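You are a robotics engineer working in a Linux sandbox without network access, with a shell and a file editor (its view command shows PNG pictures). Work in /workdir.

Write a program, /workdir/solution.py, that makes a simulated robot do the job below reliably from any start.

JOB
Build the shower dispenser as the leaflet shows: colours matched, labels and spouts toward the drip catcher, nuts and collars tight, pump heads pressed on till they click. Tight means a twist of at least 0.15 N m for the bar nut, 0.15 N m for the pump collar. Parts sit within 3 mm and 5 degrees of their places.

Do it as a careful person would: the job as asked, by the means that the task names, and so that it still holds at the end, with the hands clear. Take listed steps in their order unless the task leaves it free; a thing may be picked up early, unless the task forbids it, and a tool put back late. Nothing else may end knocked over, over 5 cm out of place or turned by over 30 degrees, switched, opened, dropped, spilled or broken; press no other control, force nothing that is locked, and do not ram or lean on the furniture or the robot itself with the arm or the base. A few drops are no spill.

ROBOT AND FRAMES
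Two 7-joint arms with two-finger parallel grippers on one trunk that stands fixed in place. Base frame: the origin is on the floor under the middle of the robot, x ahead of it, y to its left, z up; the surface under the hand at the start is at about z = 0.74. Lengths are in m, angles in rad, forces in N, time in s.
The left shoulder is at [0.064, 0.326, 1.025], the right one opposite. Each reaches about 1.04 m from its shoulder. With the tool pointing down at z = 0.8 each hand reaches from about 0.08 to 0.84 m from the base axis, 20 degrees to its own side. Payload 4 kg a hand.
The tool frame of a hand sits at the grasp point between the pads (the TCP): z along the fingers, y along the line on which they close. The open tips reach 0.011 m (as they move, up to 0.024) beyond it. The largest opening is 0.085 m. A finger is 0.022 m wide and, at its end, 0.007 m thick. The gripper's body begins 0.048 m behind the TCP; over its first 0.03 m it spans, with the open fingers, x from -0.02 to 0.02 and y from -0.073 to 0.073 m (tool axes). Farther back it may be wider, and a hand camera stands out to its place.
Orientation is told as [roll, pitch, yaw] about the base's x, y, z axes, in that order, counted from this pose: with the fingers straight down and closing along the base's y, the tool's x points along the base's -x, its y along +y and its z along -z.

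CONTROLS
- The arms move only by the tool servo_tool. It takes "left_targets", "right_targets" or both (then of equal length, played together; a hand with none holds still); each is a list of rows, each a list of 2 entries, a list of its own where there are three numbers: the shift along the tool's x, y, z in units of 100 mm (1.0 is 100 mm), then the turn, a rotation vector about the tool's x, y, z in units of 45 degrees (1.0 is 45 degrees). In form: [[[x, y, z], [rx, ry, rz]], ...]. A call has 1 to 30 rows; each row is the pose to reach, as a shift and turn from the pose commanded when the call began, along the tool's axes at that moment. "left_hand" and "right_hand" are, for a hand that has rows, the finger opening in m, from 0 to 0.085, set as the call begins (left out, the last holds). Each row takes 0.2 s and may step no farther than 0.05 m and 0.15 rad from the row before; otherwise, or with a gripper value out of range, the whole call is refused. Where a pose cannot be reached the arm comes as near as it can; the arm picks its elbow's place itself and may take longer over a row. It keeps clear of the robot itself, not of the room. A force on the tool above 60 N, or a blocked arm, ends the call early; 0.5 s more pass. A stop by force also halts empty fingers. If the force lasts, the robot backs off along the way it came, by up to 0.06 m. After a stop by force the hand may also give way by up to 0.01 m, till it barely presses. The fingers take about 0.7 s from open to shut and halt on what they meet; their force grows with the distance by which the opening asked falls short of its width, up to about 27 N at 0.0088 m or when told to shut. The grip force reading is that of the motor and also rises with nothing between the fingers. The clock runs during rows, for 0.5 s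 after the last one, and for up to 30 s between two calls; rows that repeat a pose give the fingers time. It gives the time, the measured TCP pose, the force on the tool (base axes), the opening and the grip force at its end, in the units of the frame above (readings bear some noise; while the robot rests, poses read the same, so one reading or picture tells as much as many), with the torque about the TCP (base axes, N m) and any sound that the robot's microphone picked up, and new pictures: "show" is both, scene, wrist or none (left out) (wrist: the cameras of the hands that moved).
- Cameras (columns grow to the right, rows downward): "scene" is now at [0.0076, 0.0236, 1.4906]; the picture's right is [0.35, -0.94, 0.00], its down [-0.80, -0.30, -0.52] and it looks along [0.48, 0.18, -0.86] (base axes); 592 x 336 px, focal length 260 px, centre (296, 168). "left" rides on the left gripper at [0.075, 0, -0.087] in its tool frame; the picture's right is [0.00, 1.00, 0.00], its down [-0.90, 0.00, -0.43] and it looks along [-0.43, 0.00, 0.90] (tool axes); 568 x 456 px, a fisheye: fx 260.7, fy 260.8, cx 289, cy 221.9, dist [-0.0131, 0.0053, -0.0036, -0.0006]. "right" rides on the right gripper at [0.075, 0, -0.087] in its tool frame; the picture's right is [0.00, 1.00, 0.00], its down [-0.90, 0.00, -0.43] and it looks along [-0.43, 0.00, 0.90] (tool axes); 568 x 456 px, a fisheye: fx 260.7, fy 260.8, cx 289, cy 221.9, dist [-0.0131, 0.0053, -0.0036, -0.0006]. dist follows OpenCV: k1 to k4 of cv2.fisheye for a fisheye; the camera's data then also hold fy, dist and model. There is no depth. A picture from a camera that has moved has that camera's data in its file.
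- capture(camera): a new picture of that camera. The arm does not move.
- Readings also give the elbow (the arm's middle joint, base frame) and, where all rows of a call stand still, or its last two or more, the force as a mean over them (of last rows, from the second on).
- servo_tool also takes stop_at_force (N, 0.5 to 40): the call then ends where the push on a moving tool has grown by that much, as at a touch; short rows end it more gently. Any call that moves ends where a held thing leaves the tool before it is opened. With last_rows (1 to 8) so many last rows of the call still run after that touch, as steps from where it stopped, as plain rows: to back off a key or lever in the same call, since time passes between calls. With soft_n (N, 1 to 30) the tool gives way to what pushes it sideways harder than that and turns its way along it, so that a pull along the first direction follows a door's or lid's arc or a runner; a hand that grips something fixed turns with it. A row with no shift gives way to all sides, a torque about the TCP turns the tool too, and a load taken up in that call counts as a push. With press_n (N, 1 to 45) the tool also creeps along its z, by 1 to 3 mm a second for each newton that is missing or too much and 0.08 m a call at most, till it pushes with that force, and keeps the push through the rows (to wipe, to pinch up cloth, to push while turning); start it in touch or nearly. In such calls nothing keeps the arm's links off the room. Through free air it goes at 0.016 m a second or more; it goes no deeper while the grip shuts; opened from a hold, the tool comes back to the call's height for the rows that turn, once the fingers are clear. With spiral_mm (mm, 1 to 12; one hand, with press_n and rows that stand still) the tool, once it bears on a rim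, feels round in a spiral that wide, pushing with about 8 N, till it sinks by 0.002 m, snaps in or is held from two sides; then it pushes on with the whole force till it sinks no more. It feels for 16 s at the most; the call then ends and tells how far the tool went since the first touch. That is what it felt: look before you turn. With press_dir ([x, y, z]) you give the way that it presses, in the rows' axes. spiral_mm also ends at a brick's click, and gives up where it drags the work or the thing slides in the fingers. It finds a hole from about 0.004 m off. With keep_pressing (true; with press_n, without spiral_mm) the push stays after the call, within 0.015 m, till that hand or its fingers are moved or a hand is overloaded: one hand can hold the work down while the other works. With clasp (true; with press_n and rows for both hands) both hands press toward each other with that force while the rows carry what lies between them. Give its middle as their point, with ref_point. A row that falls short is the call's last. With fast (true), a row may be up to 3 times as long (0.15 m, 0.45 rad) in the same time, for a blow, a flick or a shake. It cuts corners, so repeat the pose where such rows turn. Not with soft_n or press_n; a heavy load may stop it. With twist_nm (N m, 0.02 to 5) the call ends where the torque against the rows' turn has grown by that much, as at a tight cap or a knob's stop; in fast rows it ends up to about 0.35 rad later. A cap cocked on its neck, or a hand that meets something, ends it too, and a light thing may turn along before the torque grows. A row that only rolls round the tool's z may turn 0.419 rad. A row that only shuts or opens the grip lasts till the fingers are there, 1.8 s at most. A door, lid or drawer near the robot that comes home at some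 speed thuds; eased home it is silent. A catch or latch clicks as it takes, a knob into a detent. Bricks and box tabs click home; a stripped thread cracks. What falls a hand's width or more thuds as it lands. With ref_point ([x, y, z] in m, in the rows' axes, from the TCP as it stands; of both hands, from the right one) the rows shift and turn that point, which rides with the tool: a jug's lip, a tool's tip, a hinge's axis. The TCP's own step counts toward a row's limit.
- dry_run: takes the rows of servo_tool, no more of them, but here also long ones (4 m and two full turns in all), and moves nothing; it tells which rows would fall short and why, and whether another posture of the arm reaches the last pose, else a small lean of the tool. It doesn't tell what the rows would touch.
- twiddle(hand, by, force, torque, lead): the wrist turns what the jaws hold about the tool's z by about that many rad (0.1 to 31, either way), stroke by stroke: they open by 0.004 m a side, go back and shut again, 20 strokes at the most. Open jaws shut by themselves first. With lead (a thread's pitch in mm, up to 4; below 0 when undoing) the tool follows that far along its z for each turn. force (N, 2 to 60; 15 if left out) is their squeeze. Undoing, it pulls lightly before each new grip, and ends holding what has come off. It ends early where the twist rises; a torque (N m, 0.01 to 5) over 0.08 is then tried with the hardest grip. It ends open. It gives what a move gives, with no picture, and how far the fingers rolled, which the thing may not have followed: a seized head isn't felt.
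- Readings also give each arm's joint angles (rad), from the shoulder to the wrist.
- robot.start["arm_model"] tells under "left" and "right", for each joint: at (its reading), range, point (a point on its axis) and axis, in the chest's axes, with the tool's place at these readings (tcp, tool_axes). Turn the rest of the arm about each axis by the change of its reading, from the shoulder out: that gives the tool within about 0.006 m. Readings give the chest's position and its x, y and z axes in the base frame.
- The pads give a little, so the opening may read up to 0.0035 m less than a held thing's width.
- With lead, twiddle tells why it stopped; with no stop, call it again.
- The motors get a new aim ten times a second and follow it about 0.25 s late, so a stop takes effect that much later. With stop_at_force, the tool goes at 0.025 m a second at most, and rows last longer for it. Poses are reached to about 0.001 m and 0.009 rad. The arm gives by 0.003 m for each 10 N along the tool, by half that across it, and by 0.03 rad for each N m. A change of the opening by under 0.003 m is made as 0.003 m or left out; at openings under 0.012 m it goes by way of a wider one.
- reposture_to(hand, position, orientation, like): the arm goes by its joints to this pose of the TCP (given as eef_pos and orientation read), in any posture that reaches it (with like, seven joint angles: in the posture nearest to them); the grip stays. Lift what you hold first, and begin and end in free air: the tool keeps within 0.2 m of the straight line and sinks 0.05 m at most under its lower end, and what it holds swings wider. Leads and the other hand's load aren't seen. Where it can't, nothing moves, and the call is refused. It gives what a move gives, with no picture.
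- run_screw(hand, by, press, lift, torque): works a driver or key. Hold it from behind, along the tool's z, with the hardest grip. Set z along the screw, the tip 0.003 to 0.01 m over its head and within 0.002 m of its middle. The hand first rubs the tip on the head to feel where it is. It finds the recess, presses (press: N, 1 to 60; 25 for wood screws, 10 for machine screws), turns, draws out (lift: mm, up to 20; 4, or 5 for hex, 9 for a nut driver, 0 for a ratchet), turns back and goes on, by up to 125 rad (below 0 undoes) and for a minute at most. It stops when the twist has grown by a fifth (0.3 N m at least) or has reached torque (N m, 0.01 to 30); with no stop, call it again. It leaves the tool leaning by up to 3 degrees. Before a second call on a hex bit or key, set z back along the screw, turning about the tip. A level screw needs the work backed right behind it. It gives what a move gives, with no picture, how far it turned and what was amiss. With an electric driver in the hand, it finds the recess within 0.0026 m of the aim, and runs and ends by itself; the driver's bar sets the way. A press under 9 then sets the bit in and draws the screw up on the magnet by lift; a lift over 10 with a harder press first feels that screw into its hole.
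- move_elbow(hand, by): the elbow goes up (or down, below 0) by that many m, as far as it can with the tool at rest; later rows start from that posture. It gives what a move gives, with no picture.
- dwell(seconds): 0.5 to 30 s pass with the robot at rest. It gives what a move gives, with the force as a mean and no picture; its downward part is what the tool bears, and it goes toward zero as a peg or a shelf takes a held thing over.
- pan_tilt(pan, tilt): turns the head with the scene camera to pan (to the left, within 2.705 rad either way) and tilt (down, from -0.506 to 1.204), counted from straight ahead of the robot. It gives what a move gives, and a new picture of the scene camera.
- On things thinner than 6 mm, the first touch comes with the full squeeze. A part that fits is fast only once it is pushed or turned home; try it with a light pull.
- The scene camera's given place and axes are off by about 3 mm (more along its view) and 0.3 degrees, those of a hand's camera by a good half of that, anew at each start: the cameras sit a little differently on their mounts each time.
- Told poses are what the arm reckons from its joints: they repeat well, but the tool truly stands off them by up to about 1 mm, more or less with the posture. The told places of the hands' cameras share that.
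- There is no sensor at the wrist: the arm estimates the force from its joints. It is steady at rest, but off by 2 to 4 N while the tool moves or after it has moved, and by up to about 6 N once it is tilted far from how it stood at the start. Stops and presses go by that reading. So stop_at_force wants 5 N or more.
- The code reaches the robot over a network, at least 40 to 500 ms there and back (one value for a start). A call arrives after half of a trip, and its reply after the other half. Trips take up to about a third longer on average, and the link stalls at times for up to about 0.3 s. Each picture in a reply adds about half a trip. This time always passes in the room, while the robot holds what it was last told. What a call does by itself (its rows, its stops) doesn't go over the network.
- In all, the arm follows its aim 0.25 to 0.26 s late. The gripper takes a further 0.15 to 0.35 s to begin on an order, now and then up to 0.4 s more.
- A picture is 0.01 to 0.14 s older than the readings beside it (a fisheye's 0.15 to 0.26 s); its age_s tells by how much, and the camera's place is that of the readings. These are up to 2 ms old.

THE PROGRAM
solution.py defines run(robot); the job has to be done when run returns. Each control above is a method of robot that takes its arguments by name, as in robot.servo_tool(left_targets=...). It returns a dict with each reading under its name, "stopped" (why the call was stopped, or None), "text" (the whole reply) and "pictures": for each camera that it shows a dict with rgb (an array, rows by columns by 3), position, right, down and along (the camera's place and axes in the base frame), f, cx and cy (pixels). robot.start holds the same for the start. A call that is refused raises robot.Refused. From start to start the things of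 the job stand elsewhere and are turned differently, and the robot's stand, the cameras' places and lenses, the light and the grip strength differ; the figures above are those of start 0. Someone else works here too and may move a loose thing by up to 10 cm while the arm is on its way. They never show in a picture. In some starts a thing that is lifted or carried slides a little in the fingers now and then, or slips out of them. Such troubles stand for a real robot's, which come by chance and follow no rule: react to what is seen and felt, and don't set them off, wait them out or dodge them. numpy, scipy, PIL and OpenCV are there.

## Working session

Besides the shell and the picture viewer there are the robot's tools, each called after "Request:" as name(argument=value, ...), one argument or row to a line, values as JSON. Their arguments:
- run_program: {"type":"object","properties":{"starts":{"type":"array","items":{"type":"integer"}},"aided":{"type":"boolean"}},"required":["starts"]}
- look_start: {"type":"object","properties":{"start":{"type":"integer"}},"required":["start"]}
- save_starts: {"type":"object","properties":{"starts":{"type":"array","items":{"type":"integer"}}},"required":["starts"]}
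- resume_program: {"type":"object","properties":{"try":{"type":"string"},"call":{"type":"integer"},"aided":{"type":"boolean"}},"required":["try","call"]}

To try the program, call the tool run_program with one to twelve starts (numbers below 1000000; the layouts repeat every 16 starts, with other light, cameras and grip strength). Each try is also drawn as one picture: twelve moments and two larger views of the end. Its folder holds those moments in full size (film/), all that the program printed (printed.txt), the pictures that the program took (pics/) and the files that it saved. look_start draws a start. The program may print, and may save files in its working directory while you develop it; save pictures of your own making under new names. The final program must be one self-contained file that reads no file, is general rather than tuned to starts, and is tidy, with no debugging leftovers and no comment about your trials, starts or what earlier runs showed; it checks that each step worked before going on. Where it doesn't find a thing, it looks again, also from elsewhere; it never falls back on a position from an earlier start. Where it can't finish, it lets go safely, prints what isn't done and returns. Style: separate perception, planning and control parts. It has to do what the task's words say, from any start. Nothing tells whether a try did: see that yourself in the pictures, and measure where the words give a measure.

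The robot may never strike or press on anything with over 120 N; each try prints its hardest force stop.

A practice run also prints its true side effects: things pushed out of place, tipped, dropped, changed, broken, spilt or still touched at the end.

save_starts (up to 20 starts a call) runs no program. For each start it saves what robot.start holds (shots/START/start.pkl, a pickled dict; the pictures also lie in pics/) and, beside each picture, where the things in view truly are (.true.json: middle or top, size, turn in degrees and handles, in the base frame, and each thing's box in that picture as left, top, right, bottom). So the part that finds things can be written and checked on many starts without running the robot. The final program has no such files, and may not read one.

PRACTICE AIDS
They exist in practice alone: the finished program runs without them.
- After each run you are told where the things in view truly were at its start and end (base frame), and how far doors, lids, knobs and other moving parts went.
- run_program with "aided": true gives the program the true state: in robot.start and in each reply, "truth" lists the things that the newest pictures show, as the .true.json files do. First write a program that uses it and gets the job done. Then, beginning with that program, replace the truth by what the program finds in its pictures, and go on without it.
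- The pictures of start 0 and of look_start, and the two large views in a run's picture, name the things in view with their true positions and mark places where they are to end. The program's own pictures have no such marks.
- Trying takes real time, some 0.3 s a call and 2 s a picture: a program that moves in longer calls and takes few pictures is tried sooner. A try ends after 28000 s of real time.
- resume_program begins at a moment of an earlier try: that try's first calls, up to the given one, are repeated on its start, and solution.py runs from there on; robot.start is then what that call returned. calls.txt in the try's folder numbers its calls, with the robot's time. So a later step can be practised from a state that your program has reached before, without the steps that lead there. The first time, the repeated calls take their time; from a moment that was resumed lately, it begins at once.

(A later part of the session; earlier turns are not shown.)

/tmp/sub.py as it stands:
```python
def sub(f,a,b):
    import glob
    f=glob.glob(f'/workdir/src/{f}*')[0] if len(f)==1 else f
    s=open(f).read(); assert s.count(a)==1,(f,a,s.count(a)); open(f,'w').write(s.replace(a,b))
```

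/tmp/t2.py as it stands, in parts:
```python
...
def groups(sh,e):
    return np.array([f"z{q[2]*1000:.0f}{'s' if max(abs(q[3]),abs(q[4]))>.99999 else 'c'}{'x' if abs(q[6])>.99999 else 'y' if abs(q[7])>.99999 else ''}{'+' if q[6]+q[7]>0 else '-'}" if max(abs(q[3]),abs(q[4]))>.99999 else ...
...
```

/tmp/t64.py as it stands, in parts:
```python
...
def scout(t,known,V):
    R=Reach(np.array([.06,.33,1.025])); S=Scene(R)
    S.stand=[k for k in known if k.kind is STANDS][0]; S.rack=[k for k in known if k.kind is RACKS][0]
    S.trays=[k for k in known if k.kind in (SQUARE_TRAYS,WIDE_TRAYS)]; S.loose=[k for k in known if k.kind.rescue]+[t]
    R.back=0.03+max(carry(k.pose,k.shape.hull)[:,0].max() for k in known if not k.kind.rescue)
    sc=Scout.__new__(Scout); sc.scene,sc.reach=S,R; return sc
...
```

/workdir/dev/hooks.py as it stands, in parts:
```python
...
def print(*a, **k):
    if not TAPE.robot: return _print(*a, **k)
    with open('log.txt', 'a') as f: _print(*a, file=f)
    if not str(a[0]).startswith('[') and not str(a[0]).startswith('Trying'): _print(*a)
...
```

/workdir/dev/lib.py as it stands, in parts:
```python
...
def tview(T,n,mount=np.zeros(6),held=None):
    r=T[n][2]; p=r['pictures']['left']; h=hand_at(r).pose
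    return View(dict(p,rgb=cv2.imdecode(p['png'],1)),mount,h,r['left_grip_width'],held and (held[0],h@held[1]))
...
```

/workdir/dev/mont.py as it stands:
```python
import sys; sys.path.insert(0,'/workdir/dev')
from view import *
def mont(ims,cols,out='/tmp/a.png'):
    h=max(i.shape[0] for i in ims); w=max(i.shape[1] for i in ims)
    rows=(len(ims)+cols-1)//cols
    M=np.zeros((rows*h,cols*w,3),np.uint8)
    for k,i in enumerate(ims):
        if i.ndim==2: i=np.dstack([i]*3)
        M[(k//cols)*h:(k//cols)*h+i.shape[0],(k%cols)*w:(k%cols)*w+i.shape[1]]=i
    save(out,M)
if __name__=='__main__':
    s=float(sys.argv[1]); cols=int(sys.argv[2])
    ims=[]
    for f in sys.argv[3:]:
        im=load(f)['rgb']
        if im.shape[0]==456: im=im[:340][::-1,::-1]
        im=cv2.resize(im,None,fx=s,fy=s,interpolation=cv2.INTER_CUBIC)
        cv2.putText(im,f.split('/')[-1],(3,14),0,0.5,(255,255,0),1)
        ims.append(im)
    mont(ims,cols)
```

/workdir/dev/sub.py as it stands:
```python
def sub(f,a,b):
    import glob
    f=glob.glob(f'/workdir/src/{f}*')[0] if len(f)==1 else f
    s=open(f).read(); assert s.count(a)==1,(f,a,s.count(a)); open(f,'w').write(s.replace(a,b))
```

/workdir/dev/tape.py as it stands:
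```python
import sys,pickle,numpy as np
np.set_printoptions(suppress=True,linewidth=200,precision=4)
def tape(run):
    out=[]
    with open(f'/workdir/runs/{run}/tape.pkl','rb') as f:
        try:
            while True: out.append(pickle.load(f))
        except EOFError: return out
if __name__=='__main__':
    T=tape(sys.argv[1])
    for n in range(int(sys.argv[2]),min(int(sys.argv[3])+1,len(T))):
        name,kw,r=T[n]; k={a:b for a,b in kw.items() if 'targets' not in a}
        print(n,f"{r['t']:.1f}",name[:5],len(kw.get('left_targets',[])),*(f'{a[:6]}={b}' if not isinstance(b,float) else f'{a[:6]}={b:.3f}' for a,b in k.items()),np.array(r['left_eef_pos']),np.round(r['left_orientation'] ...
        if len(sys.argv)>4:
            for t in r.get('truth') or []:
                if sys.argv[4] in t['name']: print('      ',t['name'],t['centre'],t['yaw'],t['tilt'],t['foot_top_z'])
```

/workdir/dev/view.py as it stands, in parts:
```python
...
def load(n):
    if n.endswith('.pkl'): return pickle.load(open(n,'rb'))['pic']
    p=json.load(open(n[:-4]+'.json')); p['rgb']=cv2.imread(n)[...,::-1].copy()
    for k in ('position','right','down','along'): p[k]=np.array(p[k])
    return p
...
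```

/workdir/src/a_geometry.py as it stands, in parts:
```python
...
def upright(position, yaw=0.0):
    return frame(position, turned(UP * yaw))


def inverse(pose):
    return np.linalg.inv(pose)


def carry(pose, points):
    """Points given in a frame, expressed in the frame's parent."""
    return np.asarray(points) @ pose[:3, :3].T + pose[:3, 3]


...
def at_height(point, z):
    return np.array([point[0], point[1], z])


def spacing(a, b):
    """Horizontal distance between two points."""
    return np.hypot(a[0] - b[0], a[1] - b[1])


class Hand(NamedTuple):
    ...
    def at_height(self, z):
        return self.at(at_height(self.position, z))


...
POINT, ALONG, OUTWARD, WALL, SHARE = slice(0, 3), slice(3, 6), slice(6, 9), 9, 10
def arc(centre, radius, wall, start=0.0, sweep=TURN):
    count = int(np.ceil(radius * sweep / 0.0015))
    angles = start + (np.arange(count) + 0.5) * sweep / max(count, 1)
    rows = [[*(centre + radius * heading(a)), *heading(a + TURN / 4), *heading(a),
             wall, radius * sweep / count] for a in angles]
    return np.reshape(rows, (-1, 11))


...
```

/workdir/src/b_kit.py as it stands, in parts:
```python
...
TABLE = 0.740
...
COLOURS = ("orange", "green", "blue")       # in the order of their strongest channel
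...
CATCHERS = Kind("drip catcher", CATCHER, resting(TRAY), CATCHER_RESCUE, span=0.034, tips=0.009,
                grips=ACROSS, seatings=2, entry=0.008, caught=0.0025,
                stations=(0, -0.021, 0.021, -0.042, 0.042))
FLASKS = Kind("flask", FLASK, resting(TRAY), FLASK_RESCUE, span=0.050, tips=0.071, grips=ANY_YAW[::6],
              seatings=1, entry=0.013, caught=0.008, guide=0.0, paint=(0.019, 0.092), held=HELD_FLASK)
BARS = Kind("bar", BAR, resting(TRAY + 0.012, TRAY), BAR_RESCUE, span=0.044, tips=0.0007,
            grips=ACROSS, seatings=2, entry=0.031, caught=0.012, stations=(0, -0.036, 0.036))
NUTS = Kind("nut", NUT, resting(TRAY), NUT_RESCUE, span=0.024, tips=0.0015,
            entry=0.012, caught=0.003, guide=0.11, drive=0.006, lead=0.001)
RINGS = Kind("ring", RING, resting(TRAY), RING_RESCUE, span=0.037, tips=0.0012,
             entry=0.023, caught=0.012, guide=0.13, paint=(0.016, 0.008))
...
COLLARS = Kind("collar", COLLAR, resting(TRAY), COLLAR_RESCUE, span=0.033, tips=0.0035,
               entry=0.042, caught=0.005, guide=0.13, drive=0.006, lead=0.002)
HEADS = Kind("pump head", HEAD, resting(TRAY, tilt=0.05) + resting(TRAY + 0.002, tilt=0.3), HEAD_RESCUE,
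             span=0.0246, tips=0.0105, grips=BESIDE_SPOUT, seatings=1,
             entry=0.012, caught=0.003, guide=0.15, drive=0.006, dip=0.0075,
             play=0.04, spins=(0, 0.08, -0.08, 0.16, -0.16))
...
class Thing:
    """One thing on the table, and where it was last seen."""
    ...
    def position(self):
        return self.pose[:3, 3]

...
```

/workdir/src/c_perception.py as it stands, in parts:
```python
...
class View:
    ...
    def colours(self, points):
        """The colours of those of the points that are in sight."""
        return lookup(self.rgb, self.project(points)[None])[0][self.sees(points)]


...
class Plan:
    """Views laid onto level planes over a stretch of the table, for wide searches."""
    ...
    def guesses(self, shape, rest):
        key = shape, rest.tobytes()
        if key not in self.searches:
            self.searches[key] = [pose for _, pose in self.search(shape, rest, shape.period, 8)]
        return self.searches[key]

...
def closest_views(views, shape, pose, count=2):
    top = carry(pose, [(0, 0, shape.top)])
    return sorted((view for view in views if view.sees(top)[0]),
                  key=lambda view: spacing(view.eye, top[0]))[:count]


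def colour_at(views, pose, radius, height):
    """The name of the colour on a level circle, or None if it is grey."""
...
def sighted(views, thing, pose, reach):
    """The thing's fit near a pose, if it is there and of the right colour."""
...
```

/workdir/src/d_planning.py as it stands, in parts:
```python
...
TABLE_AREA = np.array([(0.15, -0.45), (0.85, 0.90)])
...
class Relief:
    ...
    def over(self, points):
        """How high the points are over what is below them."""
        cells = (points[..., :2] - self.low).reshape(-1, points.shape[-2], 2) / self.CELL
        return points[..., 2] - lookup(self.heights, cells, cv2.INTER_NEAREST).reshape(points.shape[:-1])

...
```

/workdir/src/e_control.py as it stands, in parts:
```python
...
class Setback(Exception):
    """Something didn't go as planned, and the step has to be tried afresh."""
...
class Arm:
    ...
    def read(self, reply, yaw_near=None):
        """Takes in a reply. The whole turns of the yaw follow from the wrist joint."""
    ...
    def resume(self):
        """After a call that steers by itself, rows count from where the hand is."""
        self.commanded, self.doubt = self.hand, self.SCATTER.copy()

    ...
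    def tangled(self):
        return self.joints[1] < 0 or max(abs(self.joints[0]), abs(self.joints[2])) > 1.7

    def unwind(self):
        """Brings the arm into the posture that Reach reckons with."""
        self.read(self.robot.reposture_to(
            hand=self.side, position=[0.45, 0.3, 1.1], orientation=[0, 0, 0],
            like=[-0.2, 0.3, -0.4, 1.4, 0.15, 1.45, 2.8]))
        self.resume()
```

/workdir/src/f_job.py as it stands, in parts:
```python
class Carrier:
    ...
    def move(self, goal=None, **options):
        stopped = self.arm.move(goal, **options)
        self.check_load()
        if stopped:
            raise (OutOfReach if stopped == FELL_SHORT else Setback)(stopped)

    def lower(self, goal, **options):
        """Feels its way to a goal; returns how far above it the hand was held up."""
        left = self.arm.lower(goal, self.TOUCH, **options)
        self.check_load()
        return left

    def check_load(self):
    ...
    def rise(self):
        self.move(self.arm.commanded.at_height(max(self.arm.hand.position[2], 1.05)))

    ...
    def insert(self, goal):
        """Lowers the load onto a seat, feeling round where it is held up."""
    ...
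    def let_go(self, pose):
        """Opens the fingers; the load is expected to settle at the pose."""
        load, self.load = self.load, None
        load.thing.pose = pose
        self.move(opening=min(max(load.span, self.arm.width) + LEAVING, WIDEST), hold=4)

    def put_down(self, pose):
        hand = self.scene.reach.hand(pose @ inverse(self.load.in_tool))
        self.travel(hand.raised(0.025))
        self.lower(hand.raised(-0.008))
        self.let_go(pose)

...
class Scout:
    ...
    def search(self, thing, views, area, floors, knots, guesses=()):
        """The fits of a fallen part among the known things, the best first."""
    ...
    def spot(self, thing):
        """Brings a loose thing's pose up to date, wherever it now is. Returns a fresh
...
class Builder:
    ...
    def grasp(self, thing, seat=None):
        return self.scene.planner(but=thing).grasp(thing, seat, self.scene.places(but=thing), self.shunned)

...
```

View /tmp/a1.png

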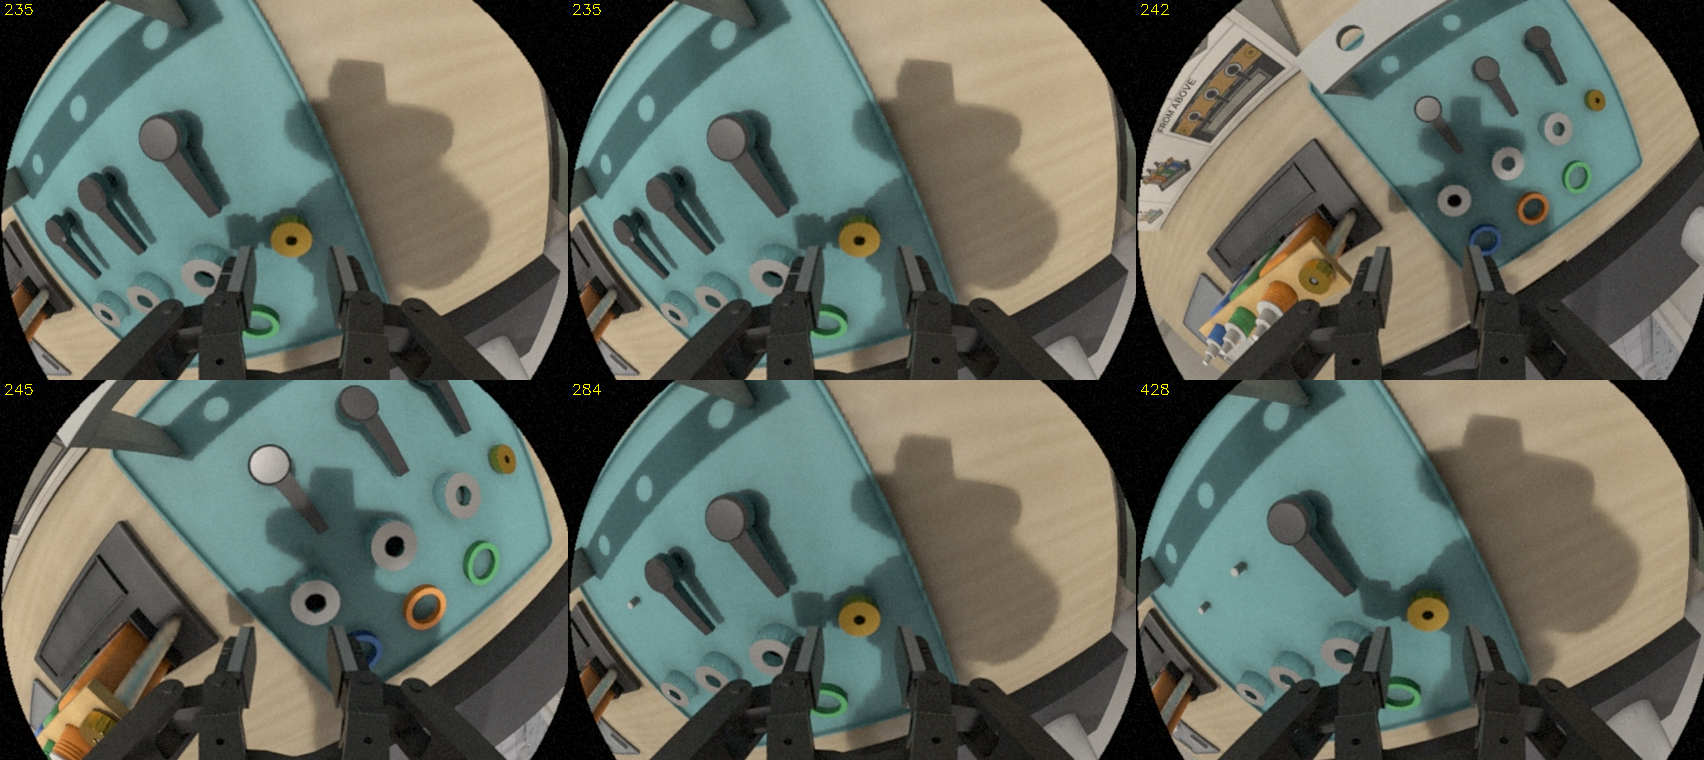

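```bash
cd /workdir && head -60 runs/030_start108/log.txt | cut -c1-170 | grep -n -E "mount|found|not sighted|nut"; cat /tmp/t7.py; cat dev/replay.py; ls runs | tail -20
```

```text
1:[24 86s] mount [-1.5  0.1 -2.6 -1.9  3.1  2.6] stand [0.4739 0.2218 0.74  ] 83.0
2:[24 86s]    found nut  None
3:[35 132s]    found nut  None
4:[44 157s]    found nut  [ 0.4837 -0.1612  0.7479] 0 0 0.55
5:[44 157s]    found tray under the bar  [0.4341 0.5514 0.7399] 0 0 0.76
6:[44 157s]    found tray under the rack  [ 0.4371 -0.0897  0.7398] 177 0 0.81
43:[114 371s] STEP nut -0.122 cpu 41
46:[123 398s] DROP nut share -0.18 at [ 0.3302 -0.1823  0.8155]
47:Trying again: the nut slipped out of the fingers.
48:[126 404s] STEP nut -0.122 cpu 44
49:[135 425s]    fallen? 9 nut ['[ 0.33  -0.182  0.751] tilt 3 score 0.89 seen 2.99', '[ 0.484 -0.158  0.76 ] tilt 162 score 0.64 seen 2.05'] [([0.33, -0.182, 0.75], 0), ([0
50:[150 484s]    fallen? 4 nut ['[ 0.331 -0.182  0.751] tilt 0 score 0.81 seen 2.99'] [([0.33, -0.182, 0.75], 0), ([0.394, -0.185, 0.75], 0)]
from lib import *
CAL=pickle.load(open('dev/cal.pkl','rb'))
for s in map(int,sys.argv[1:]):
    V,T=data(s,CAL[s-16][0]); P=Plan(V['survey'],(0.15,-0.45),(0.80,0.9))
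    R=Reach(np.array([.06,.33,1.025])); S=Scene(R); sc=[]
    for t in [S.stand,S.rack,*S.loose]:
        f=discover(P,t,S.known()); sc.append(f.score if f else 0)
        t.pose=settled(V['survey'],t,f.pose)
        if t.kind is FLASKS: t.pose=upright(t.position,wrap(yaw_of(t.pose),np.pi/2)-np.pi/2)
    sc_=Scout.__new__(Scout); sc_.scene=S; sc_.reach=R; sc_.find_trays(V['survey']); print('  ',[t.position.round(3) for t in S.trays],round(R.back,3))
    S.unpack_rack(); INV=[Thing(t.kind,t.colour,t.pose) for t in S.planner().things]; out=[]; t0=time.time()
    for step in leaflet(COLOURS):
        g,t=min(((S.planner(t).grasp(t,S.start(step),S.places(t)),t) for t in S.loose if t.kind is step.kind and t.colour==step.colour),key=lambda o:o[0].cost)
        if g.load is None: out.append(f'{step} NONE')
        else:
            h=R.hand(g.pose)
            out.append(f"{step.kind.name.split()[-1][:3]}{'' if abs(t.position[2]-step.kind.rests[0][2,3])<1e-4 else '!'} {g.cost:.1f}"+('B' if g.blind else '')+('A' if t.kind is HEADS and abs(g.load.in_tool[1,1])>.1 else '')+('S' if g.opening<t.kind.span+.01 else '')+(f' p{h.pitch:.2f}' if abs(h.pitch)>.1 else ''))
        S.fitted(t,step)
    pickle.dump([(t.kind.name,t.colour,t.pose) for t in INV],open(f'/tmp/inv{s}.pkl','wb'))
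    print(s,f'{time.time()-t0:.0f}s min score {min(sc):.2f}','|'.join(out),flush=True)
from lib import *
exec(open('/workdir/dev/hooks.py').read()); RESUME=None
if __name__=='__main__': run(None,'/workdir/runs/'+sys.argv[1])
028_start48
028_start56
028_start57
028_start63
029_start100
029_start101
029_start102
029_start103
029_start104
029_start105
029_start106
029_start107
029_start108
029_start109
029_start110
029_start111
030_start102
030_start105
030_start108
030_start115
```

```bash
cd /workdir && cat > /tmp/inv_cases.py <<'E'
from lib import *
import re,os
out={}
for d in sorted(glob.glob('/workdir/runs/0[23]*')):
    run=d.split('/')[-1]
    if not os.path.exists(d+'/tape.pkl') or not os.path.exists(d+'/log.txt'): continue
    m=re.search(r'\[(\d+) \d+s\] mount \[(.*?)\]',open(d+'/log.txt').read())
    if not m: continue
    mount=np.array([float(x) for x in m[2].split()])/1000
    T=[]
    with open(d+'/tape.pkl','rb') as f:
        for _ in range(int(m[1])+1): T.append(pickle.load(f))
    idx=[n for n in range(1,len(T)) if T[n][2]['pictures']][:10]
    truth={}
    for n in range(len(T)):
        for t in T[n][2].get('truth') or []: truth.setdefault((t['name'],round(t['centre'][0],2),round(t['centre'][1],2)),t)
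    s=int(run.split('start')[1])
    out[s]=(run,mount,[T[n] for n in idx],list(truth.values()))
    print(run,len(idx),len(truth),end='; ')
pickle.dump(out,open('/tmp/invcases.pkl','wb')); print(len(out))
print([t['name'] for t in out[108][3]])
E
dev/py /tmp/inv_cases.py
```

```text
022_start32 10 16; 022_start33 10 16; 022_start34 10 16; 022_start35 10 16; 022_start37 10 16; 022_start38 10 16; 022_start39 10 16; 022_start40 10 16; 023_start48 10 16; 023_start49 10 16; 023_start50 10 16; 023_start51 10 16; 024_start52 10 16; 024_start53 10 16; 024_start54 10 16; 024_start55 10 16; 024_start56 10 16; 024_start57 10 16; 024_start58 10 16; 024_start59 10 16; 024_start60 10 16; 024_start61 10 16; 024_start62 10 16; 024_start66 10 16; 025_start48 10 16; 025_start52 10 16; 026_start48 10 16; 026_start53 10 16; 026_start56 10 16; 026_start63 10 16; 027_start48 10 16; 027_start53 10 16; 027_start56 10 16; 027_start63 10 16; 028_start48 10 16; 028_start56 10 16; 028_start57 10 16; 028_start63 10 16; 029_start100 10 16; 029_start101 10 16; 029_start102 10 16; 029_start103 10 16; 029_start104 10 16; 029_start105 10 16; 029_start106 10 16; 029_start107 10 16; 029_start108 10 16; 029_start109 10 16; 029_start110 10 16; 029_start111 10 16; 030_start102 10 16; 030_start105 10 16; 030_start108 10 16; 030_start115 10 16; 38
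['dispenser stand', 'drip catcher', 'locking bar', 'shampoo flask', 'marker ring', 'pump core', 'conditioner flask', 'marker ring', 'pump core', 'shower gel flask', 'marker ring', 'pump core', 'bar nut', 'bar nut', 'pump collar', 'pump head']
```

```bash
cd /workdir && cat > /tmp/inv1.py <<'E'
from lib import *
cv2.setNumThreads(1)
C=pickle.load(open('/tmp/invcases.pkl','rb'))
res={}
for s in sorted(C)[int(sys.argv[1])::2]:
    run,mount,T,truth=C[s]
    V=[tview(T,n,mount) for n in range(len(T))]
    P=Plan(V,*TABLE_AREA); rows=[]
    for kind in (NUTS,COLLARS,HEADS,RINGS):
        t=Thing(kind)
        for rest in kind.rests:
            for pose in P.guesses(kind.shape,rest):
                f=sighted(V,t,pose,0.003)
                if f:
                    vs=closest_views(V,t.shape,f.pose)
                    r,h={NUTS:(0.008,0.013),COLLARS:(0.012,0.018),HEADS:(0.007,0.023),RINGS:(0.016,0.008)}[kind]
                    circle=carry(f.pose,arc([0,0,h],r,0)[:,POINT]); col=np.median(np.vstack([v.colours(circle) for v in vs]),axis=0)
                    rows.append((kind.name,f.pose,f.score,f.seen,col,colour_at(vs,f.pose,r,h)))
    res[s]=rows; print(s,len(rows),end='; ',flush=True)
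pickle.dump(res,open(f'/tmp/inv1_{sys.argv[1]}.pkl','wb'))
E
(dev/py /tmp/inv1.py 0 & dev/py /tmp/inv1.py 1; wait) 2>&1 | tail -3
```

```text
32 36; 33 36; 34 36; 35 32; 38 35; 37 27; 39 29; 40 34; 48 38; 49 33; 51 32; 50 35; 52 35; 53 31; 54 36; 55 30; 56 37; 57 31; 58 34; 59 29; 60 35; 61 35; 63 30; 62 30; 100 34; 66 33; 102 37; 101 31; 104 36; 103 29; 106 30; 105 33; 108 36; 107 28; 110 31; 109 33; 115 30; 111 29; 
```

```bash
cd /workdir && cat > /tmp/inv2.py <<'E'
from lib import *
R={**pickle.load(open('/tmp/inv1_0.pkl','rb')),**pickle.load(open('/tmp/inv1_1.pkl','rb'))}
for s in sorted(R):
    rows=[r for r in R[s] if r[2]>0.5]; groups=[]
    for r in sorted(rows,key=lambda r:-r[2]):
        for g in groups:
            if spacing(g[0][1][:3,3],r[1][:3,3])<0.02: g.append(r); break
        else: groups.append([r])
    out=[]
    for g in groups:
        best={}
        for r in g: best.setdefault(r[0],r)
        b=list(best.values())
        out.append('/'.join(f"{r[0].split()[-1][0]}{r[2]*100:.0f}{(r[5] or '-')[0]}" for r in b))
    print(s,' '.join(sorted(out)))
E
dev/py /tmp/inv2.py
```

```text
32 c69o/r54o c89- c94- c95-/r56- h73- h74- h78- n50- n52- n87o n93o/r50b r57g r59b r86b/n64b/c51b r86g/c58g/n55b r97o/n74b/c61o
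33 c90- c94- c96-/r60- h70- h73- h77- n54- n62- n64o n96o n96o r53b r57o r58g r78g/n62g r93b/n67g/c55b r95o/n76g/c57o/h51o
34 c89- c91- c94-/r56- h59g h65- h70- h75-/n59- n53- n55- n92o n93o/r52g r52g r57o r86g/c60g/n57g r90b/n63b/c55b r93o/n71g/c57o
35 c77-/r61- c87-/r59- c88- h66- h73- h77-/n61- n51o n56- n59o n92o n92o/r53g r50g r56o r86g/c57g r92b/n64g/c59b r96o/n64o/c60o
37 c90-/r55- c93-/r52- c95-/r53- h67-/n59- h71- h76-/n60- n55- n93o n94o r53b r74g/n58g r84b/n60b/c51b r95o/n68g/c60o
38 c90- c90-/r54- c91- h67- h69-/n61- h80-/n64- n51o n56o n91o/r53g/h52o n93o/r53g r52o r56b r87g/c58g r94b/n64g/c56b r96o/n61o/c58o
39 c91- c94- c94-/r57- h66- h66-/n54- h76- n56- n57- n93o n95o r53g r59o r75g/n58g r90b/n64b/c56b r93o/n76g/c59o
40 c90- c93- c94-/r57b h50- h66- h67- h72- n51- n53- n91o/r51b n92o r50g r59b r78g/n60b r83b/n58b/c51b r94o/c61o/n56b
48 c66g/r61g c70o/r60o c91- c94- c96-/r62- h52- h71- h72- h79- n52o n55-/h55- n58- n91o n93o/r50b r65b r84b/n71b/c56b r85g/n63b/c53g r96o/n81b/c62o
49 c90- c93- c96-/r57- h69- h73- h78- n53o n57- n95o n96o r50o r51b r56g r79g/n63g/c54g r93b/n65g/c58b r94o/n70g/c59o
50 c93- c94- c95-/r56- h50- h59b h71-/n53- h73- h77-/n60- n58- n92o/r52b n93o/r51b r50g r53o r90g/c62g/n57b r92b/n62b r95o/n73b/c60o
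51 c92- c92-/r56- c95-/r61- h64- h71- h76- n59-/h50- n91o/h55o n94o/r55g/c52o/h51o r52g r58o r86g/c57g/n56g r92b/n67g/c59b r97o/n75g/c61o
52 c91- c94- c95-/r58- h67- h73- h78- n57-/h51- n88o/h52o n93o/r54g/c50g r51g r55o r59b r87g/c59g/n58g r93b/n65b/c59b r97o/n74g/c63o
53 c90- c94- c95- h70-/n57- h74- h78-/n59- n59- n94o n94o/h55o/r50b r59b r79g/n60g/c54g r93b/n63b/c57b r97o/n65b/c59o
54 c65o/r55o c67b/r58b c88- c93-/r55- c95-/r54- h66- h72-/n54- h79- n57- n94o/h58o n95o/h51o/r50g r86g/n56g r93b/n64g/c58b r96o/n72g/c58o
55 c90- c93-/r52- c95- h69-/n54- h71- h78- n56o n57- n94o n94o r54g r54o r57b r80g/n60g/c53g r91b/c62b/n52b r93o/n67g/c56o
56 c92- c95- c95-/r57- h51- h67- h72- h73- n57o n60- n92o/r58g/c54o n94o/h55o r53g r54o r60b r81g/n64g/c52g r85b/n63b/c52b r97o/n68g/c60o
57 c66b/r50b c89- c92-/r59- c95- h75- h75- h77- n90o n93o r86b/n64g/c54b r86g/c56g/n55g r96o/n75g/c58o
58 c66o/r59o c93- c94-/r57- c95-/r57- h66- h71- h74- n54-/h51- n86o/h56o n91o/h53o r54b r55g r86g/c60g/n56g r89b/n67b/c57b r97o/n72g/c60o
59 c91- c93-/r58- c94- h50- h67- h76- h77- n51- n88o/h50o n94o r53o r60b r80g/c58g/n55b r91b/n67b/c54b r97o/n71b/c58o
60 c94- c94-/r59- c95-/r56- h67- h68- h81- n58- n93o/h61o n95o/h58o/r51g/c50g r50g r57o r86g/c57g/n55g r91b/c61b/n60b r97o/n71g/c61o
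61 c66b/r63b c91- c91-/r61- c94- h52- h63- h73- h75- n52- n56-/h50- n80o n86o/r51b/c50g r51g r60o r87g/n59b/c58g r90b/n72b/c59b r97o/n74b/c61o
62 c91- c93- c96- h51- h72- h74-/n51- h76- n93o n93o r51b r55g r61o r80g/c51g r86b/n54b r94o/n70g/c59o
63 c51o c91- c94-/r53- c95- h69- h72-/n62- h75- n87o n93o/r55g r52g r53b r58o r86b/n62b/c54b r88g/n61g/c53g r95o/n69g/c60o
66 c89- c90- c93-/r51- h59b h71-/n55- h74- h74-/n60- n55- n88o/r55g n92o/r53g/c51o r54g r54o r90g/c63g/n55g r91b/c59b/n59b r94o/n73g/c61o
100 c94- c94-/r56- c95-/r55- h70- h74- h79- n52- n87o/h53o n93o/r55g r53o r57b r87g/c60g/n56g r91b/n63g/c55b r96o/n70g/c61o
101 c88- c89- c89- h52- h71-/n56- h74- h77- n58-/h51- n91o/r56g n94o/h56o r53o r62b r80g/n65g/c55g r91b/n66b/c60b r97o/n71g/c58o
102 c64o/r52o c88- c93- c94-/r52- h67- h73-/n55- h79- n58- n94o/h57o n94o/r53g r56b r86g/n52g r93b/c61b/n60g r96o/n67g/c59o
103 c88- c93- c93-/r55- h67- h70- h75- n55- n56- n92o n95o r53g r54o r80g/n58b/c55g r90b/n61b/c56b r94o/n67b/c54o
104 c89- c94-/r57- c96- h63- h65- h69- n56o n59- n91o n92o/h52o r53g r53o r60b r77g/n65g/c50g r79b/n61b/c51b r95o/n69g/c60o
105 c65b/r50b c90- c94- c94-/r52- h51- h75- h75- h79-/n55- n89o n92o r85g/c58g/n55g r86b/n61b/c50b r95o/n70g/c60o
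106 c64o/r58o c85-/r59- c89- c92-/r55- h58- h66- h73- n53- n84o/h52o n90o/h55o r53b r53g r85g/n55g/c54g r89b/n66b/c57b r96o/n70g/c57o
107 c92- c94- c95- h67- h72- h76- n50- n87o/h53o n94o r53g r56o r61b r81g/c58g/n56b r92b/n67b/c57b r97o/n68b/c58o
108 c64o/r57o c93-/r54- c93-/r55- c93-/r57- h55- h66- h75- n50- n51- n91o n91o/h60o r80g/c57g/n54g r86b/n61b/c54b r96o/n71g/c61o
109 c65b/r59b c94- c94-/r55- c94-/r56- h52- h60- h73- h75-/n58- n54- n86o/h54o n91o/h51o r52o r86g/n56b/c56g r89b/n60b/c60b r97o/n67b/c59o
110 c91- c93- c94- h50- h66- h74- h75-/n51- n55o n91o n93o r51b r56g r59o r77g/c50g r88b/n58b/c53b r94o/n68g/c58o
111 c51o c91- c94- c95- h51- h67- h70-/n61- h75- n85o n93o/r61g/c53g r54g r56b r59o r87g/n61g/c53g r89b/n63b/c55b r95o/n67g/c58o
115 c91-/r60- c93- c93-/r55- h69- h70- h78- n53- n91o/h59o n93o r55o r83g/n55g/c53g r89b/n60b/c57b r96o/n69g/c61o
```

```bash
cd /workdir && cat > /tmp/inv3.py <<'E'
from lib import *
R={**pickle.load(open('/tmp/inv1_0.pkl','rb')),**pickle.load(open('/tmp/inv1_1.pkl','rb'))}
for name,lim in (('nut',.78),('collar',.76),('pump head',.62),('ring',.72)):
    cols=np.array([r[4] for s in R for r in R[s] if r[0]==name and r[2]>lim])
    ch=(cols-cols.min(1,keepdims=True))/(cols.max(1,keepdims=True)+20)
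    for k in range(3):
        m=ch.argmax(1)==k
        if m.any(): print(name,k,m.sum(),'chroma pct',np.percentile(ch[m].max(1),[0,5,50,95,100]).round(2),'colour',np.median(cols[m],axis=0))
E
dev/py /tmp/inv3.py
```

```text
nut 0 76 chroma pct [0.17 0.2  0.45 0.68 0.68] colour [191.2151 167.4512  99.5322]
nut 2 1 chroma pct [0.27 0.27 0.27 0.27 0.27] colour [ 95.3159 132.709  138.1494]
collar 0 82 chroma pct [0.   0.   0.03 0.07 0.09] colour [227.1936 225.6816 220.3169]
collar 1 14 chroma pct [0.   0.   0.01 0.02 0.03] colour [246.4902 250.3005 246.3623]
collar 2 18 chroma pct [0.01 0.01 0.04 0.06 0.06] colour [209.9617 217.1003 222.4062]
pump head 0 152 chroma pct [0.01 0.01 0.05 0.11 0.15] colour [111.2031 107.675  103.6489]
pump head 1 22 chroma pct [0.01 0.02 0.03 0.05 0.05] colour [89.9863 93.2356 91.0449]
pump head 2 44 chroma pct [0.   0.01 0.05 0.1  0.1 ] colour [103.7625 108.6997 112.248 ]
ring 0 38 chroma pct [0.41 0.45 0.52 0.57 0.57] colour [234.4214 169.8047 103.8193]
ring 1 38 chroma pct [0.35 0.36 0.39 0.42 0.44] colour [100.761  178.8171 116.1025]
ring 2 38 chroma pct [0.46 0.47 0.5  0.56 0.57] colour [ 87.7007 134.5286 197.522 ]
```

```bash
cd /workdir && python3 - <<'E'
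import sys,glob; sys.path.insert(0,'dev')
from tape import tape
import numpy as np
T=tape('030_start102')
for n in range(270,312):
    r=T[n][2]; print(n,T[n][0][:5],len(T[n][1].get('left_targets',[])), np.round(r['left_joint angles'],2), np.round(r['left_eef_pos'],3), np.round(r['left_orientation'][1:],2), r['left_grip_width'])
E
python3 - <<'E'
import sys,glob; sys.path.insert(0,'/workdir/dev')
from tape import tape
import numpy as np
for d in sorted(glob.glob('/workdir/runs/02[4-9]*')+glob.glob('/workdir/runs/030*')):
    T=tape(d.split('/')[-1]); J=np.array([r['left_joint angles'] for _,_,r in T[5:]])
    print(d[-12:],'j5',J[:,4].min().round(1),J[:,4].max().round(1),'j6',J[:,5].min().round(2),J[:,5].max().round(2),'j1',np.abs(J[:,0]).max().round(1),'j2',J[:,1].min().round(2),'j3',np.abs(J[:,2]).max().round(1),'short',sum(any('out of reach' in k for k in r) for _,_,r in T),end=' | ' if d[-1] in '02468' else '\n')
E
```

```text
270 servo 22 [ 0.46  0.6  -0.13  1.82  0.11  0.73 -0.1 ] [0.437 0.098 0.83 ] [0.   2.59] 0.0
271 servo 3 [ 0.46  0.6  -0.13  1.82  0.11  0.73 -0.1 ] [0.437 0.098 0.83 ] [0.   2.59] 0.0
272 servo 3 [ 0.44  0.46 -0.16  1.72  0.08  0.96 -0.08] [0.436 0.098 0.914] [0.   2.59] 0.0
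273 servo 3 [ 0.35  0.59 -0.11  1.5   0.06  1.06 -0.05] [0.52  0.122 0.914] [-0.    2.72] 0.0
274 servo 22 [ 0.36  0.7  -0.1   1.6   0.08  0.84 -0.06] [0.52  0.123 0.829] [0.   2.72] 0.0
275 servo 3 [ 0.36  0.7  -0.1   1.6   0.08  0.84 -0.06] [0.52  0.123 0.83 ] [0.   2.72] 0.0
276 servo 3 [ 0.35  0.58 -0.11  1.5   0.07  1.06 -0.05] [0.519 0.122 0.914] [0.   2.72] 0.0
277 servo 3 [ 0.24  0.45 -0.07  1.73  0.04  0.96 -0.04] [0.483 0.202 0.914] [0.   2.85] 0.0
278 servo 2 [ 0.24  0.47 -0.07  1.74  0.04  0.94 -0.04] [0.483 0.201 0.907] [0.   2.85] 0.0
279 servo 3 [ 0.24  0.46 -0.07  1.74  0.04  0.94 -0.04] [0.483 0.201 0.907] [0.   2.85] 0.0
280 servo 1 [ 0.24  0.42 -0.08  1.69  0.04  1.03 -0.03] [0.483 0.202 0.937] [0.   2.85] 0.0
281 servo 12 [ 1.68  0.81  1.16  2.23 -1.18 -0.14  0.11] [0.522 0.118 0.937] [ 1.   -2.93] 0.0756
282 servo 20 [ 1.45  0.88  0.77  2.25 -0.99 -0.42 -0.2 ] [0.522 0.118 0.857] [ 1.   -2.94] 0.0756
283 servo 17 [ 1.35  1.04  0.61  2.22 -0.92 -0.56 -0.39] [0.522 0.118 0.79 ] [ 1.   -2.94] 0.0756
284 servo 1 [ 1.35  1.04  0.61  2.22 -0.92 -0.56 -0.39] [0.522 0.118 0.79 ] [ 1.   -2.94] 0.0756
285 servo 8 [ 1.32  1.12  0.56  2.2  -0.92 -0.6  -0.45] [0.522 0.118 0.761] [ 1.   -2.94] 0.0756
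286 servo 5 [ 1.32  1.12  0.56  2.2  -0.92 -0.6  -0.45] [0.522 0.118 0.761] [ 1.   -2.94] 0.0643
287 servo 5 [ 1.35  0.54  0.6   2.21 -1.46 -0.56  0.5 ] [0.522 0.118 0.947] [ 1.   -2.94] 0.0643
288 servo 18 [-0.69  1.12 -0.73  0.6  -2.9  -1.96  2.32] [0.564 0.522 0.947] [-0.57 -2.09] 0.0643
289 servo 20 [-0.75  1.22 -0.87  0.73 -2.75 -1.8   2.28] [0.564 0.522 0.869] [-0.57 -2.09] 0.0643
290 servo 20 [-0.76  1.32 -0.84  0.78 -2.72 -1.67  2.31] [0.564 0.521 0.791] [-0.57 -2.09] 0.0643
291 servo 9 [-0.76  1.35 -0.84  0.79 -2.7  -1.63  2.32] [0.564 0.521 0.765] [-0.57 -2.1 ] 0.0643
292 servo 2 [-0.76  1.35 -0.84  0.79 -2.7  -1.63  2.32] [0.564 0.521 0.765] [-0.57 -2.1 ] 0.0643
293 servo 5 [-0.76  1.35 -0.84  0.79 -2.7  -1.64  2.32] [0.564 0.521 0.765] [-0.57 -2.1 ] 0.0728
294 servo 4 [-0.74  1.19 -0.92  0.68 -2.74 -1.88  2.26] [0.564 0.521 0.909] [-0.57 -2.1 ] 0.0728
295 servo 10 [-0.98  0.76 -1.08  1.66 -2.42 -1.18  2.52] [0.489 0.488 0.908] [-0.   -2.79] 0.0728
296 servo 19 [-0.93  0.85 -0.97  1.74 -2.32 -1.02  2.44] [0.49  0.488 0.834] [-0.   -2.79] 0.0728
297 servo 3 [-0.93  0.85 -0.97  1.74 -2.32 -1.02  2.44] [0.49  0.488 0.834] [-0.   -2.79] 0.0728
298 servo 2 [-0.98  0.76 -1.07  1.66 -2.43 -1.17  2.51] [0.49  0.489 0.906] [ 0.   -2.79] 0.0728
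299 servo 2 [-0.86  0.78 -1.09  1.64 -2.41 -1.19  2.5 ] [0.51  0.434 0.905] [-0.   -2.92] 0.0728
300 servo 18 [-0.81  0.86 -0.99  1.73 -2.31 -1.03  2.43] [0.51  0.434 0.834] [-0.   -2.92] 0.0728
301 servo 3 [-0.81  0.86 -0.99  1.73 -2.31 -1.03  2.43] [0.51  0.435 0.835] [-0.   -2.91] 0.0728
302 servo 2 [-0.86  0.77 -1.08  1.65 -2.41 -1.18  2.51] [0.51  0.435 0.905] [-0.   -2.91] 0.0728
303 servo 3 [-0.87  0.87 -1.03  1.41 -2.4  -1.28  2.59] [0.552 0.512 0.905] [-0.   -2.79] 0.0728
304 servo 18 [-0.85  0.95 -0.95  1.49 -2.33 -1.13  2.53] [0.552 0.512 0.834] [-0.   -2.79] 0.0728
305 servo 3 [-0.85  0.95 -0.95  1.49 -2.33 -1.13  2.53] [0.553 0.512 0.834] [-0.   -2.79] 0.0728
306 servo 2 [-0.87  0.86 -1.02  1.41 -2.4  -1.28  2.59] [0.552 0.511 0.906] [ 0.   -2.79] 0.0728
307 servo 3 [-1.09  0.75 -1.05  1.65 -2.43 -1.16  2.52] [0.47  0.543 0.905] [ 0.   -2.66] 0.0728
308 servo 18 [-1.04  0.84 -0.95  1.73 -2.33 -1.01  2.44] [0.47  0.543 0.834] [ 0.   -2.66] 0.0728
309 servo 3 [-1.04  0.84 -0.95  1.73 -2.33 -1.01  2.44] [0.47  0.543 0.834] [ 0.   -2.66] 0.0728
310 servo 2 [-1.09  0.75 -1.05  1.64 -2.44 -1.17  2.53] [0.471 0.542 0.909] [ 0.   -2.66] 0.0728
311 servo 11 [-0.09  0.56 -0.21  2.09 -1.53 -0.85  0.67] [0.552 0.507 0.909] [ 0.87 -2.12] 0.084
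/024_start52 j5 -0.6 0.9 j6 0.39 1.69 j1 1.2 j2 0.11 j3 1.3 short 0 | /024_start53 j5 -0.2 1.1 j6 0.22 1.66 j1 1.0 j2 -0.03 j3 1.3 short 0
/024_start54 j5 -0.2 1.0 j6 0.49 1.78 j1 1.5 j2 -0.01 j3 1.6 short 0 | /024_start55 j5 -0.3 0.9 j6 0.37 1.64 j1 1.1 j2 0.08 j3 1.3 short 0
/024_start56 j5 -0.3 1.0 j6 0.24 1.62 j1 1.1 j2 -0.27 j3 1.8 short 0 | /024_start57 j5 -0.2 1.0 j6 0.44 1.63 j1 0.9 j2 -0.01 j3 1.4 short 0
/024_start58 j5 -0.4 1.1 j6 0.42 1.62 j1 1.2 j2 -0.01 j3 1.8 short 0 | /024_start59 j5 -0.5 0.9 j6 0.53 1.62 j1 0.8 j2 0.04 j3 1.4 short 0
/024_start60 j5 -0.2 0.9 j6 0.59 1.78 j1 1.5 j2 0.14 j3 1.3 short 0 | /024_start61 j5 -0.3 1.0 j6 0.38 1.67 j1 1.0 j2 -0.07 j3 1.5 short 0
/024_start62 j5 -0.2 1.2 j6 0.38 1.67 j1 1.5 j2 -0.3 j3 2.0 short 0 | /024_start66 j5 -0.5 0.7 j6 0.56 1.77 j1 1.5 j2 0.1 j3 1.3 short 0 | /025_start48 j5 -0.5 1.2 j6 0.44 1.66 j1 1.2 j2 -0.19 j3 1.4 short 0 | /025_start52 j5 -0.6 0.8 j6 0.37 1.69 j1 1.0 j2 -0.01 j3 0.9 short 0 | /026_start48 j5 -0.1 1.0 j6 0.49 1.65 j1 1.0 j2 0.13 j3 1.4 short 0 | /026_start53 j5 0.0 1.1 j6 0.54 1.66 j1 0.9 j2 0.15 j3 1.3 short 0
/026_start56 j5 -0.3 0.9 j6 0.36 1.62 j1 1.0 j2 0.1 j3 1.2 short 0 | /026_start63 j5 -0.5 0.6 j6 0.76 1.62 j1 0.8 j2 0.1 j3 0.8 short 0
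/027_start48 j5 -0.3 1.2 j6 -0.25 2.05 j1 2.4 j2 -0.04 j3 1.6 short 0 | /027_start53 j5 -0.3 1.1 j6 -1.14 1.96 j1 1.4 j2 -0.07 j3 1.5 short 0
/027_start56 j5 -1.2 0.9 j6 -0.35 1.97 j1 1.6 j2 -0.35 j3 2.4 short 22 | /027_start63 j5 -1.6 0.6 j6 -0.96 2.05 j1 1.3 j2 -0.1 j3 1.3 short 0
/028_start48 j5 -0.3 1.4 j6 -0.95 2.03 j1 1.9 j2 -0.04 j3 1.7 short 0 | /028_start56 j5 -0.8 1.0 j6 0.24 1.94 j1 1.6 j2 -0.06 j3 1.8 short 0 | /028_start57 j5 -0.6 2.4 j6 -0.96 1.68 j1 1.8 j2 -0.04 j3 1.5 short 1
/028_start63 j5 -0.6 0.8 j6 -0.92 2.01 j1 1.7 j2 -0.04 j3 1.2 short 0
029_start100 j5 -0.4 0.9 j6 0.41 1.69 j1 1.3 j2 0.14 j3 1.3 short 0 | 029_start101 j5 -0.4 0.9 j6 0.22 1.62 j1 1.0 j2 -0.04 j3 1.3 short 0
029_start102 j5 -0.3 1.0 j6 0.49 1.69 j1 1.0 j2 -0.01 j3 1.6 short 0 | 029_start103 j5 -0.2 0.9 j6 0.4 1.65 j1 1.1 j2 0.09 j3 1.3 short 0
029_start104 j5 -0.3 1.0 j6 0.23 1.63 j1 1.0 j2 -0.18 j3 1.8 short 0 | 029_start105 j5 -0.5 1.1 j6 0.46 1.69 j1 1.2 j2 0.15 j3 1.5 short 0
029_start106 j5 -0.2 1.1 j6 0.41 1.68 j1 1.4 j2 -0.0 j3 1.8 short 0 | 029_start107 j5 -0.3 1.0 j6 0.54 1.7 j1 1.0 j2 0.04 j3 1.4 short 0
029_start108 j5 -0.3 0.9 j6 -1.11 1.9 j1 1.5 j2 -0.04 j3 1.3 short 0 | 029_start109 j5 -0.3 1.0 j6 0.37 1.68 j1 1.1 j2 -0.08 j3 1.5 short 0
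029_start110 j5 -1.0 1.2 j6 0.37 1.67 j1 2.1 j2 -0.7 j3 2.2 short 0 | 029_start111 j5 -0.7 1.3 j6 -0.04 2.05 j1 2.6 j2 -1.28 j3 3.0 short 3
030_start102 j5 -2.9 1.0 j6 -2.06 1.7 j1 1.7 j2 -0.0 j3 2.1 short 16 | 030_start105 j5 -0.7 1.2 j6 -0.82 2.0 j1 1.6 j2 -0.11 j3 1.5 short 0
030_start108 j5 -0.5 0.9 j6 -1.05 2.05 j1 1.7 j2 -0.03 j3 1.3 short 0 | 030_start115 j5 -0.3 1.0 j6 -0.76 1.95 j1 1.5 j2 -0.1 j3 1.6 short 0
```

```bash
cd /workdir && python3 - <<'E'
import sys,glob,re; sys.path.insert(0,'/workdir/dev')
from tape import tape
import numpy as np
for d in sorted(glob.glob('/workdir/runs/029*')+glob.glob('/workdir/runs/030*')):
    T=tape(d.split('/')[-1]); steps=[(int(m[1]),m[2]) for m in re.finditer(r'\[(\d+) \d+s\] STEP (.*?) -?0\.',open(d+'/log.txt').read())]
    last={}; out=[]
    for n,(_,kw,r) in enumerate(T):
        for t in r.get('truth') or []:
            if ('collar' in t['name'] or 'stand' in t['name']) and t['centre'][2]<0.81:
                k=t['name']; c=np.array(t['centre'][:2])
                if k in last and 0.0015<np.linalg.norm(c-last[k][0])<0.025: out.append(f"{k[-6:]} {last[k][1]}-{n} {[s for m,s in steps if m<=last[k][1]][-1:]} {np.round((c-last[k][0])*1000)}")
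                last[k]=(c,n)
    print(d[-12:],out)
E
```

```text
029_start100 []
029_start101 []
029_start102 []
029_start103 []
029_start104 []
029_start105 []
029_start106 []
029_start107 []
029_start108 []
029_start109 []
029_start110 []
029_start111 []
030_start102 []
030_start105 []
030_start108 ["collar 478-479 ['pump head'] [7. 7.]", "collar 501-502 ['pump head'] [ 3. -1.]", "collar 524-525 ['pump head'] [-6.  1.]"]
030_start115 ["collar 422-423 ['pump head'] [-2.  3.]"]
```

```bash
cd /workdir && cp -r src old/src8 && rm dev/extra.py && cat > /tmp/e1.py <<'E'
from sub import sub
sub('d', '''        self.loose = [Thing(BARS), Thing(CATCHERS),
                      *(Thing(kind, colour) for kind in (FLASKS, RINGS) for colour in COLOURS),
                      *(Thing(kind) for kind in [COLLARS] * 3 + [HEADS] * 3 + [NUTS] * 2)]''',
'''        self.loose = [Thing(BARS), Thing(CATCHERS),     # those that are easiest to tell come first
                      *(Thing(kind, colour) for kind in (FLASKS, RINGS) for colour in COLOURS),
                      *(Thing(kind) for kind in [COLLARS] * 3 + [NUTS] * 2 + [HEADS] * 3)]''')
sub('d', '''        heads = np.mean([thing.position for thing in self.loose if thing.kind is HEADS], axis=0)
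        self.pegs.pose = self.rack.pose @ upright((0, 0, 0), np.pi * (carry(inverse(self.rack.pose), heads)[1] < 0))
''', '''        heads = np.mean([thing.position for thing in self.loose if thing.kind is HEADS], axis=0)
        behind = carry(inverse(self.rack.pose), heads)[1] < 0
        self.pegs.pose = self.rack.pose @ upright((0, 0, 0), np.pi * behind)
''')
sub('e', '''        return self.joints[1] < 0 or max(abs(self.joints[0]), abs(self.joints[2])) > 1.7
''', '''        """Whether the elbow or the wrist has swung over."""
        return self.joints[1] < 0 or max(abs(self.joints[k]) for k in (0, 2, 4)) > 1.7
''')
sub('e', '''        self.read(self.robot.reposture_to(
            hand=self.side, position=[0.45, 0.3, 1.1], orientation=[0, 0, 0],
            like=[-0.2, 0.3, -0.4, 1.4, 0.15, 1.45, 2.8]))
        self.resume()
''', '''        with suppress(self.robot.Refused):
            self.read(self.robot.reposture_to(
                hand=self.side, position=[0.45, 0.3, 1.12], orientation=[0, 0, 0],
                like=[-0.2, 0.3, -0.4, 1.4, 0.15, 1.45, 2.8]))
            self.resume()
''')
sub('f', '''        self.move(self.arm.commanded.at_height(max(self.arm.hand.position[2], 1.05)))

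    def untangle(self):
        """Puts the arm right if it has swung over into another posture."""
        if self.arm.tangled():
            self.rise()
            self.arm.unwind()
''', '''        """Takes the hand up clear of everything, or as far as the arm goes."""
        with suppress(OutOfReach):
            self.move(self.arm.commanded.at_height(max(self.arm.hand.position[2], 1.1)))

    def untangle(self):
        """Puts the arm right if it has swung over into another posture."""
        if self.arm.tangled():
            self.rise()
            self.arm.unwind()
            self.check_load()
''')
sub('f', '''            self.move(opening=grasp.opening, hold=4)
            raise Setback(f"the fingers missed''', '''            self.move(opening=grasp.opening, hold=4)
            thing.strayed = thing.fallen
            raise Setback(f"the fingers missed''')
sub('f', '''        load = self.carrier.load
        if load and (self.fumbles >= 2''', '''        self.carrier.untangle()
        load = self.carrier.load
        if load and (self.fumbles >= 2''')
sub('f', '''        self.carrier.untangle()
        view = self.scout.spot(thing)''', '''        view = self.scout.spot(thing)''')
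E
dev/py /tmp/e1.py && grep -n "def withdraw" -A 22 src/f_job.py
```

```text
540:    def withdraw(self):
541-        """Puts down what the hand still holds and takes it clear."""
542-        for action in ([self.carrier.put_back] if self.carrier.load else []) + [self.carrier.rise]:
543-            try:
544-                action()
545-            except (Setback, self.robot.Refused) as trouble:
546-                print(f"While withdrawing: {trouble}.")
547-
548-
549-def run(robot):
550-    builder = Builder(robot)
551-    try:
552-        builder.build()
553-    except Exception as trouble:
554-        print(f"Stopped: {trouble}. Not done: {', '.join(map(str, builder.steps))}.")
555-    builder.withdraw()
```

```bash
cd /workdir && cat > /tmp/e2.py <<'E'
from sub import sub
sub('f', '''        """Puts down what the hand still holds and takes it clear."""
        for action in ([self.carrier.put_back] if self.carrier.load else []) + [self.carrier.rise]:
            try:
                action()
            except (Setback, self.robot.Refused) as trouble:
                print(f"While withdrawing: {trouble}.")
''', '''        """Puts down what the hand still holds, in the open if it can, and takes the hand clear."""
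        carrier = self.carrier
        for action in (carrier.untangle, carrier.put_back, carrier.abandon):
            if carrier.load:
                with suppress(Setback, self.robot.Refused):
                    action()
        with suppress(Setback, self.robot.Refused):
            carrier.rise()
''')
sub('f', '''            self.put_down(self.load.home)
''', '''            self.put_down(self.load.home)

    def abandon(self):
        """Sets the load down on whatever is under it."""
        self.lower(self.arm.commanded.at_height(TABLE))
        self.let_go(self.arm.hand.pose @ self.load.in_tool)
''')
E
dev/py /tmp/e2.py && dev/build && dev/py /tmp/t7.py 16 18 22 2>&1 | cut -c1-330
```

```text
   [array([0.43, 0.57, 0.74]), array([ 0.429, -0.051,  0.74 ])] 0.609
16 14s min score 0.63 cat 1.4|fla 0.1|fla 0.1|fla 0.2|bar 0.2|nut 0.1|nut 0.1|rin 0.2|rin 0.2|rin 0.2|cor 0.0|cor 0.0|cor 0.6 p0.15|col 0.2|col 0.2|col 0.2|hea 0.4|hea 0.4|hea! 0.7 p-0.30
   [array([0.478, 0.419, 0.74 ]), array([ 0.478, -0.199,  0.74 ])] 0.658
18 17s min score 0.70 cat 1.4|fla 0.1|fla 0.1|fla 0.2|bar 0.2|nut 0.7 p0.15|nut 1.3 p0.30|rin 0.2|rin 0.2|rin 0.2|cor 1.2 p0.30|cor 1.8 p0.45|cor 2.4 p0.60|col 0.2|col 0.2|col 0.2|hea 0.1|hea 0.8 p0.20|hea! 3.7A p0.20
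   [array([0.482, 0.544, 0.74 ]), array([ 0.48 , -0.096,  0.74 ])] 0.667
22 17s min score 0.66 cat 1.4|fla 0.1|fla 0.2|fla 0.1|bar 0.2|nut 0.0|nut 0.1|rin 0.2|rin 0.2|rin 0.2|cor 0.0|cor 0.6 p0.15|cor 1.2 p0.30|col 0.2|col 0.2|col 0.2|hea 0.2|hea 1.0|hea! 0.9
```

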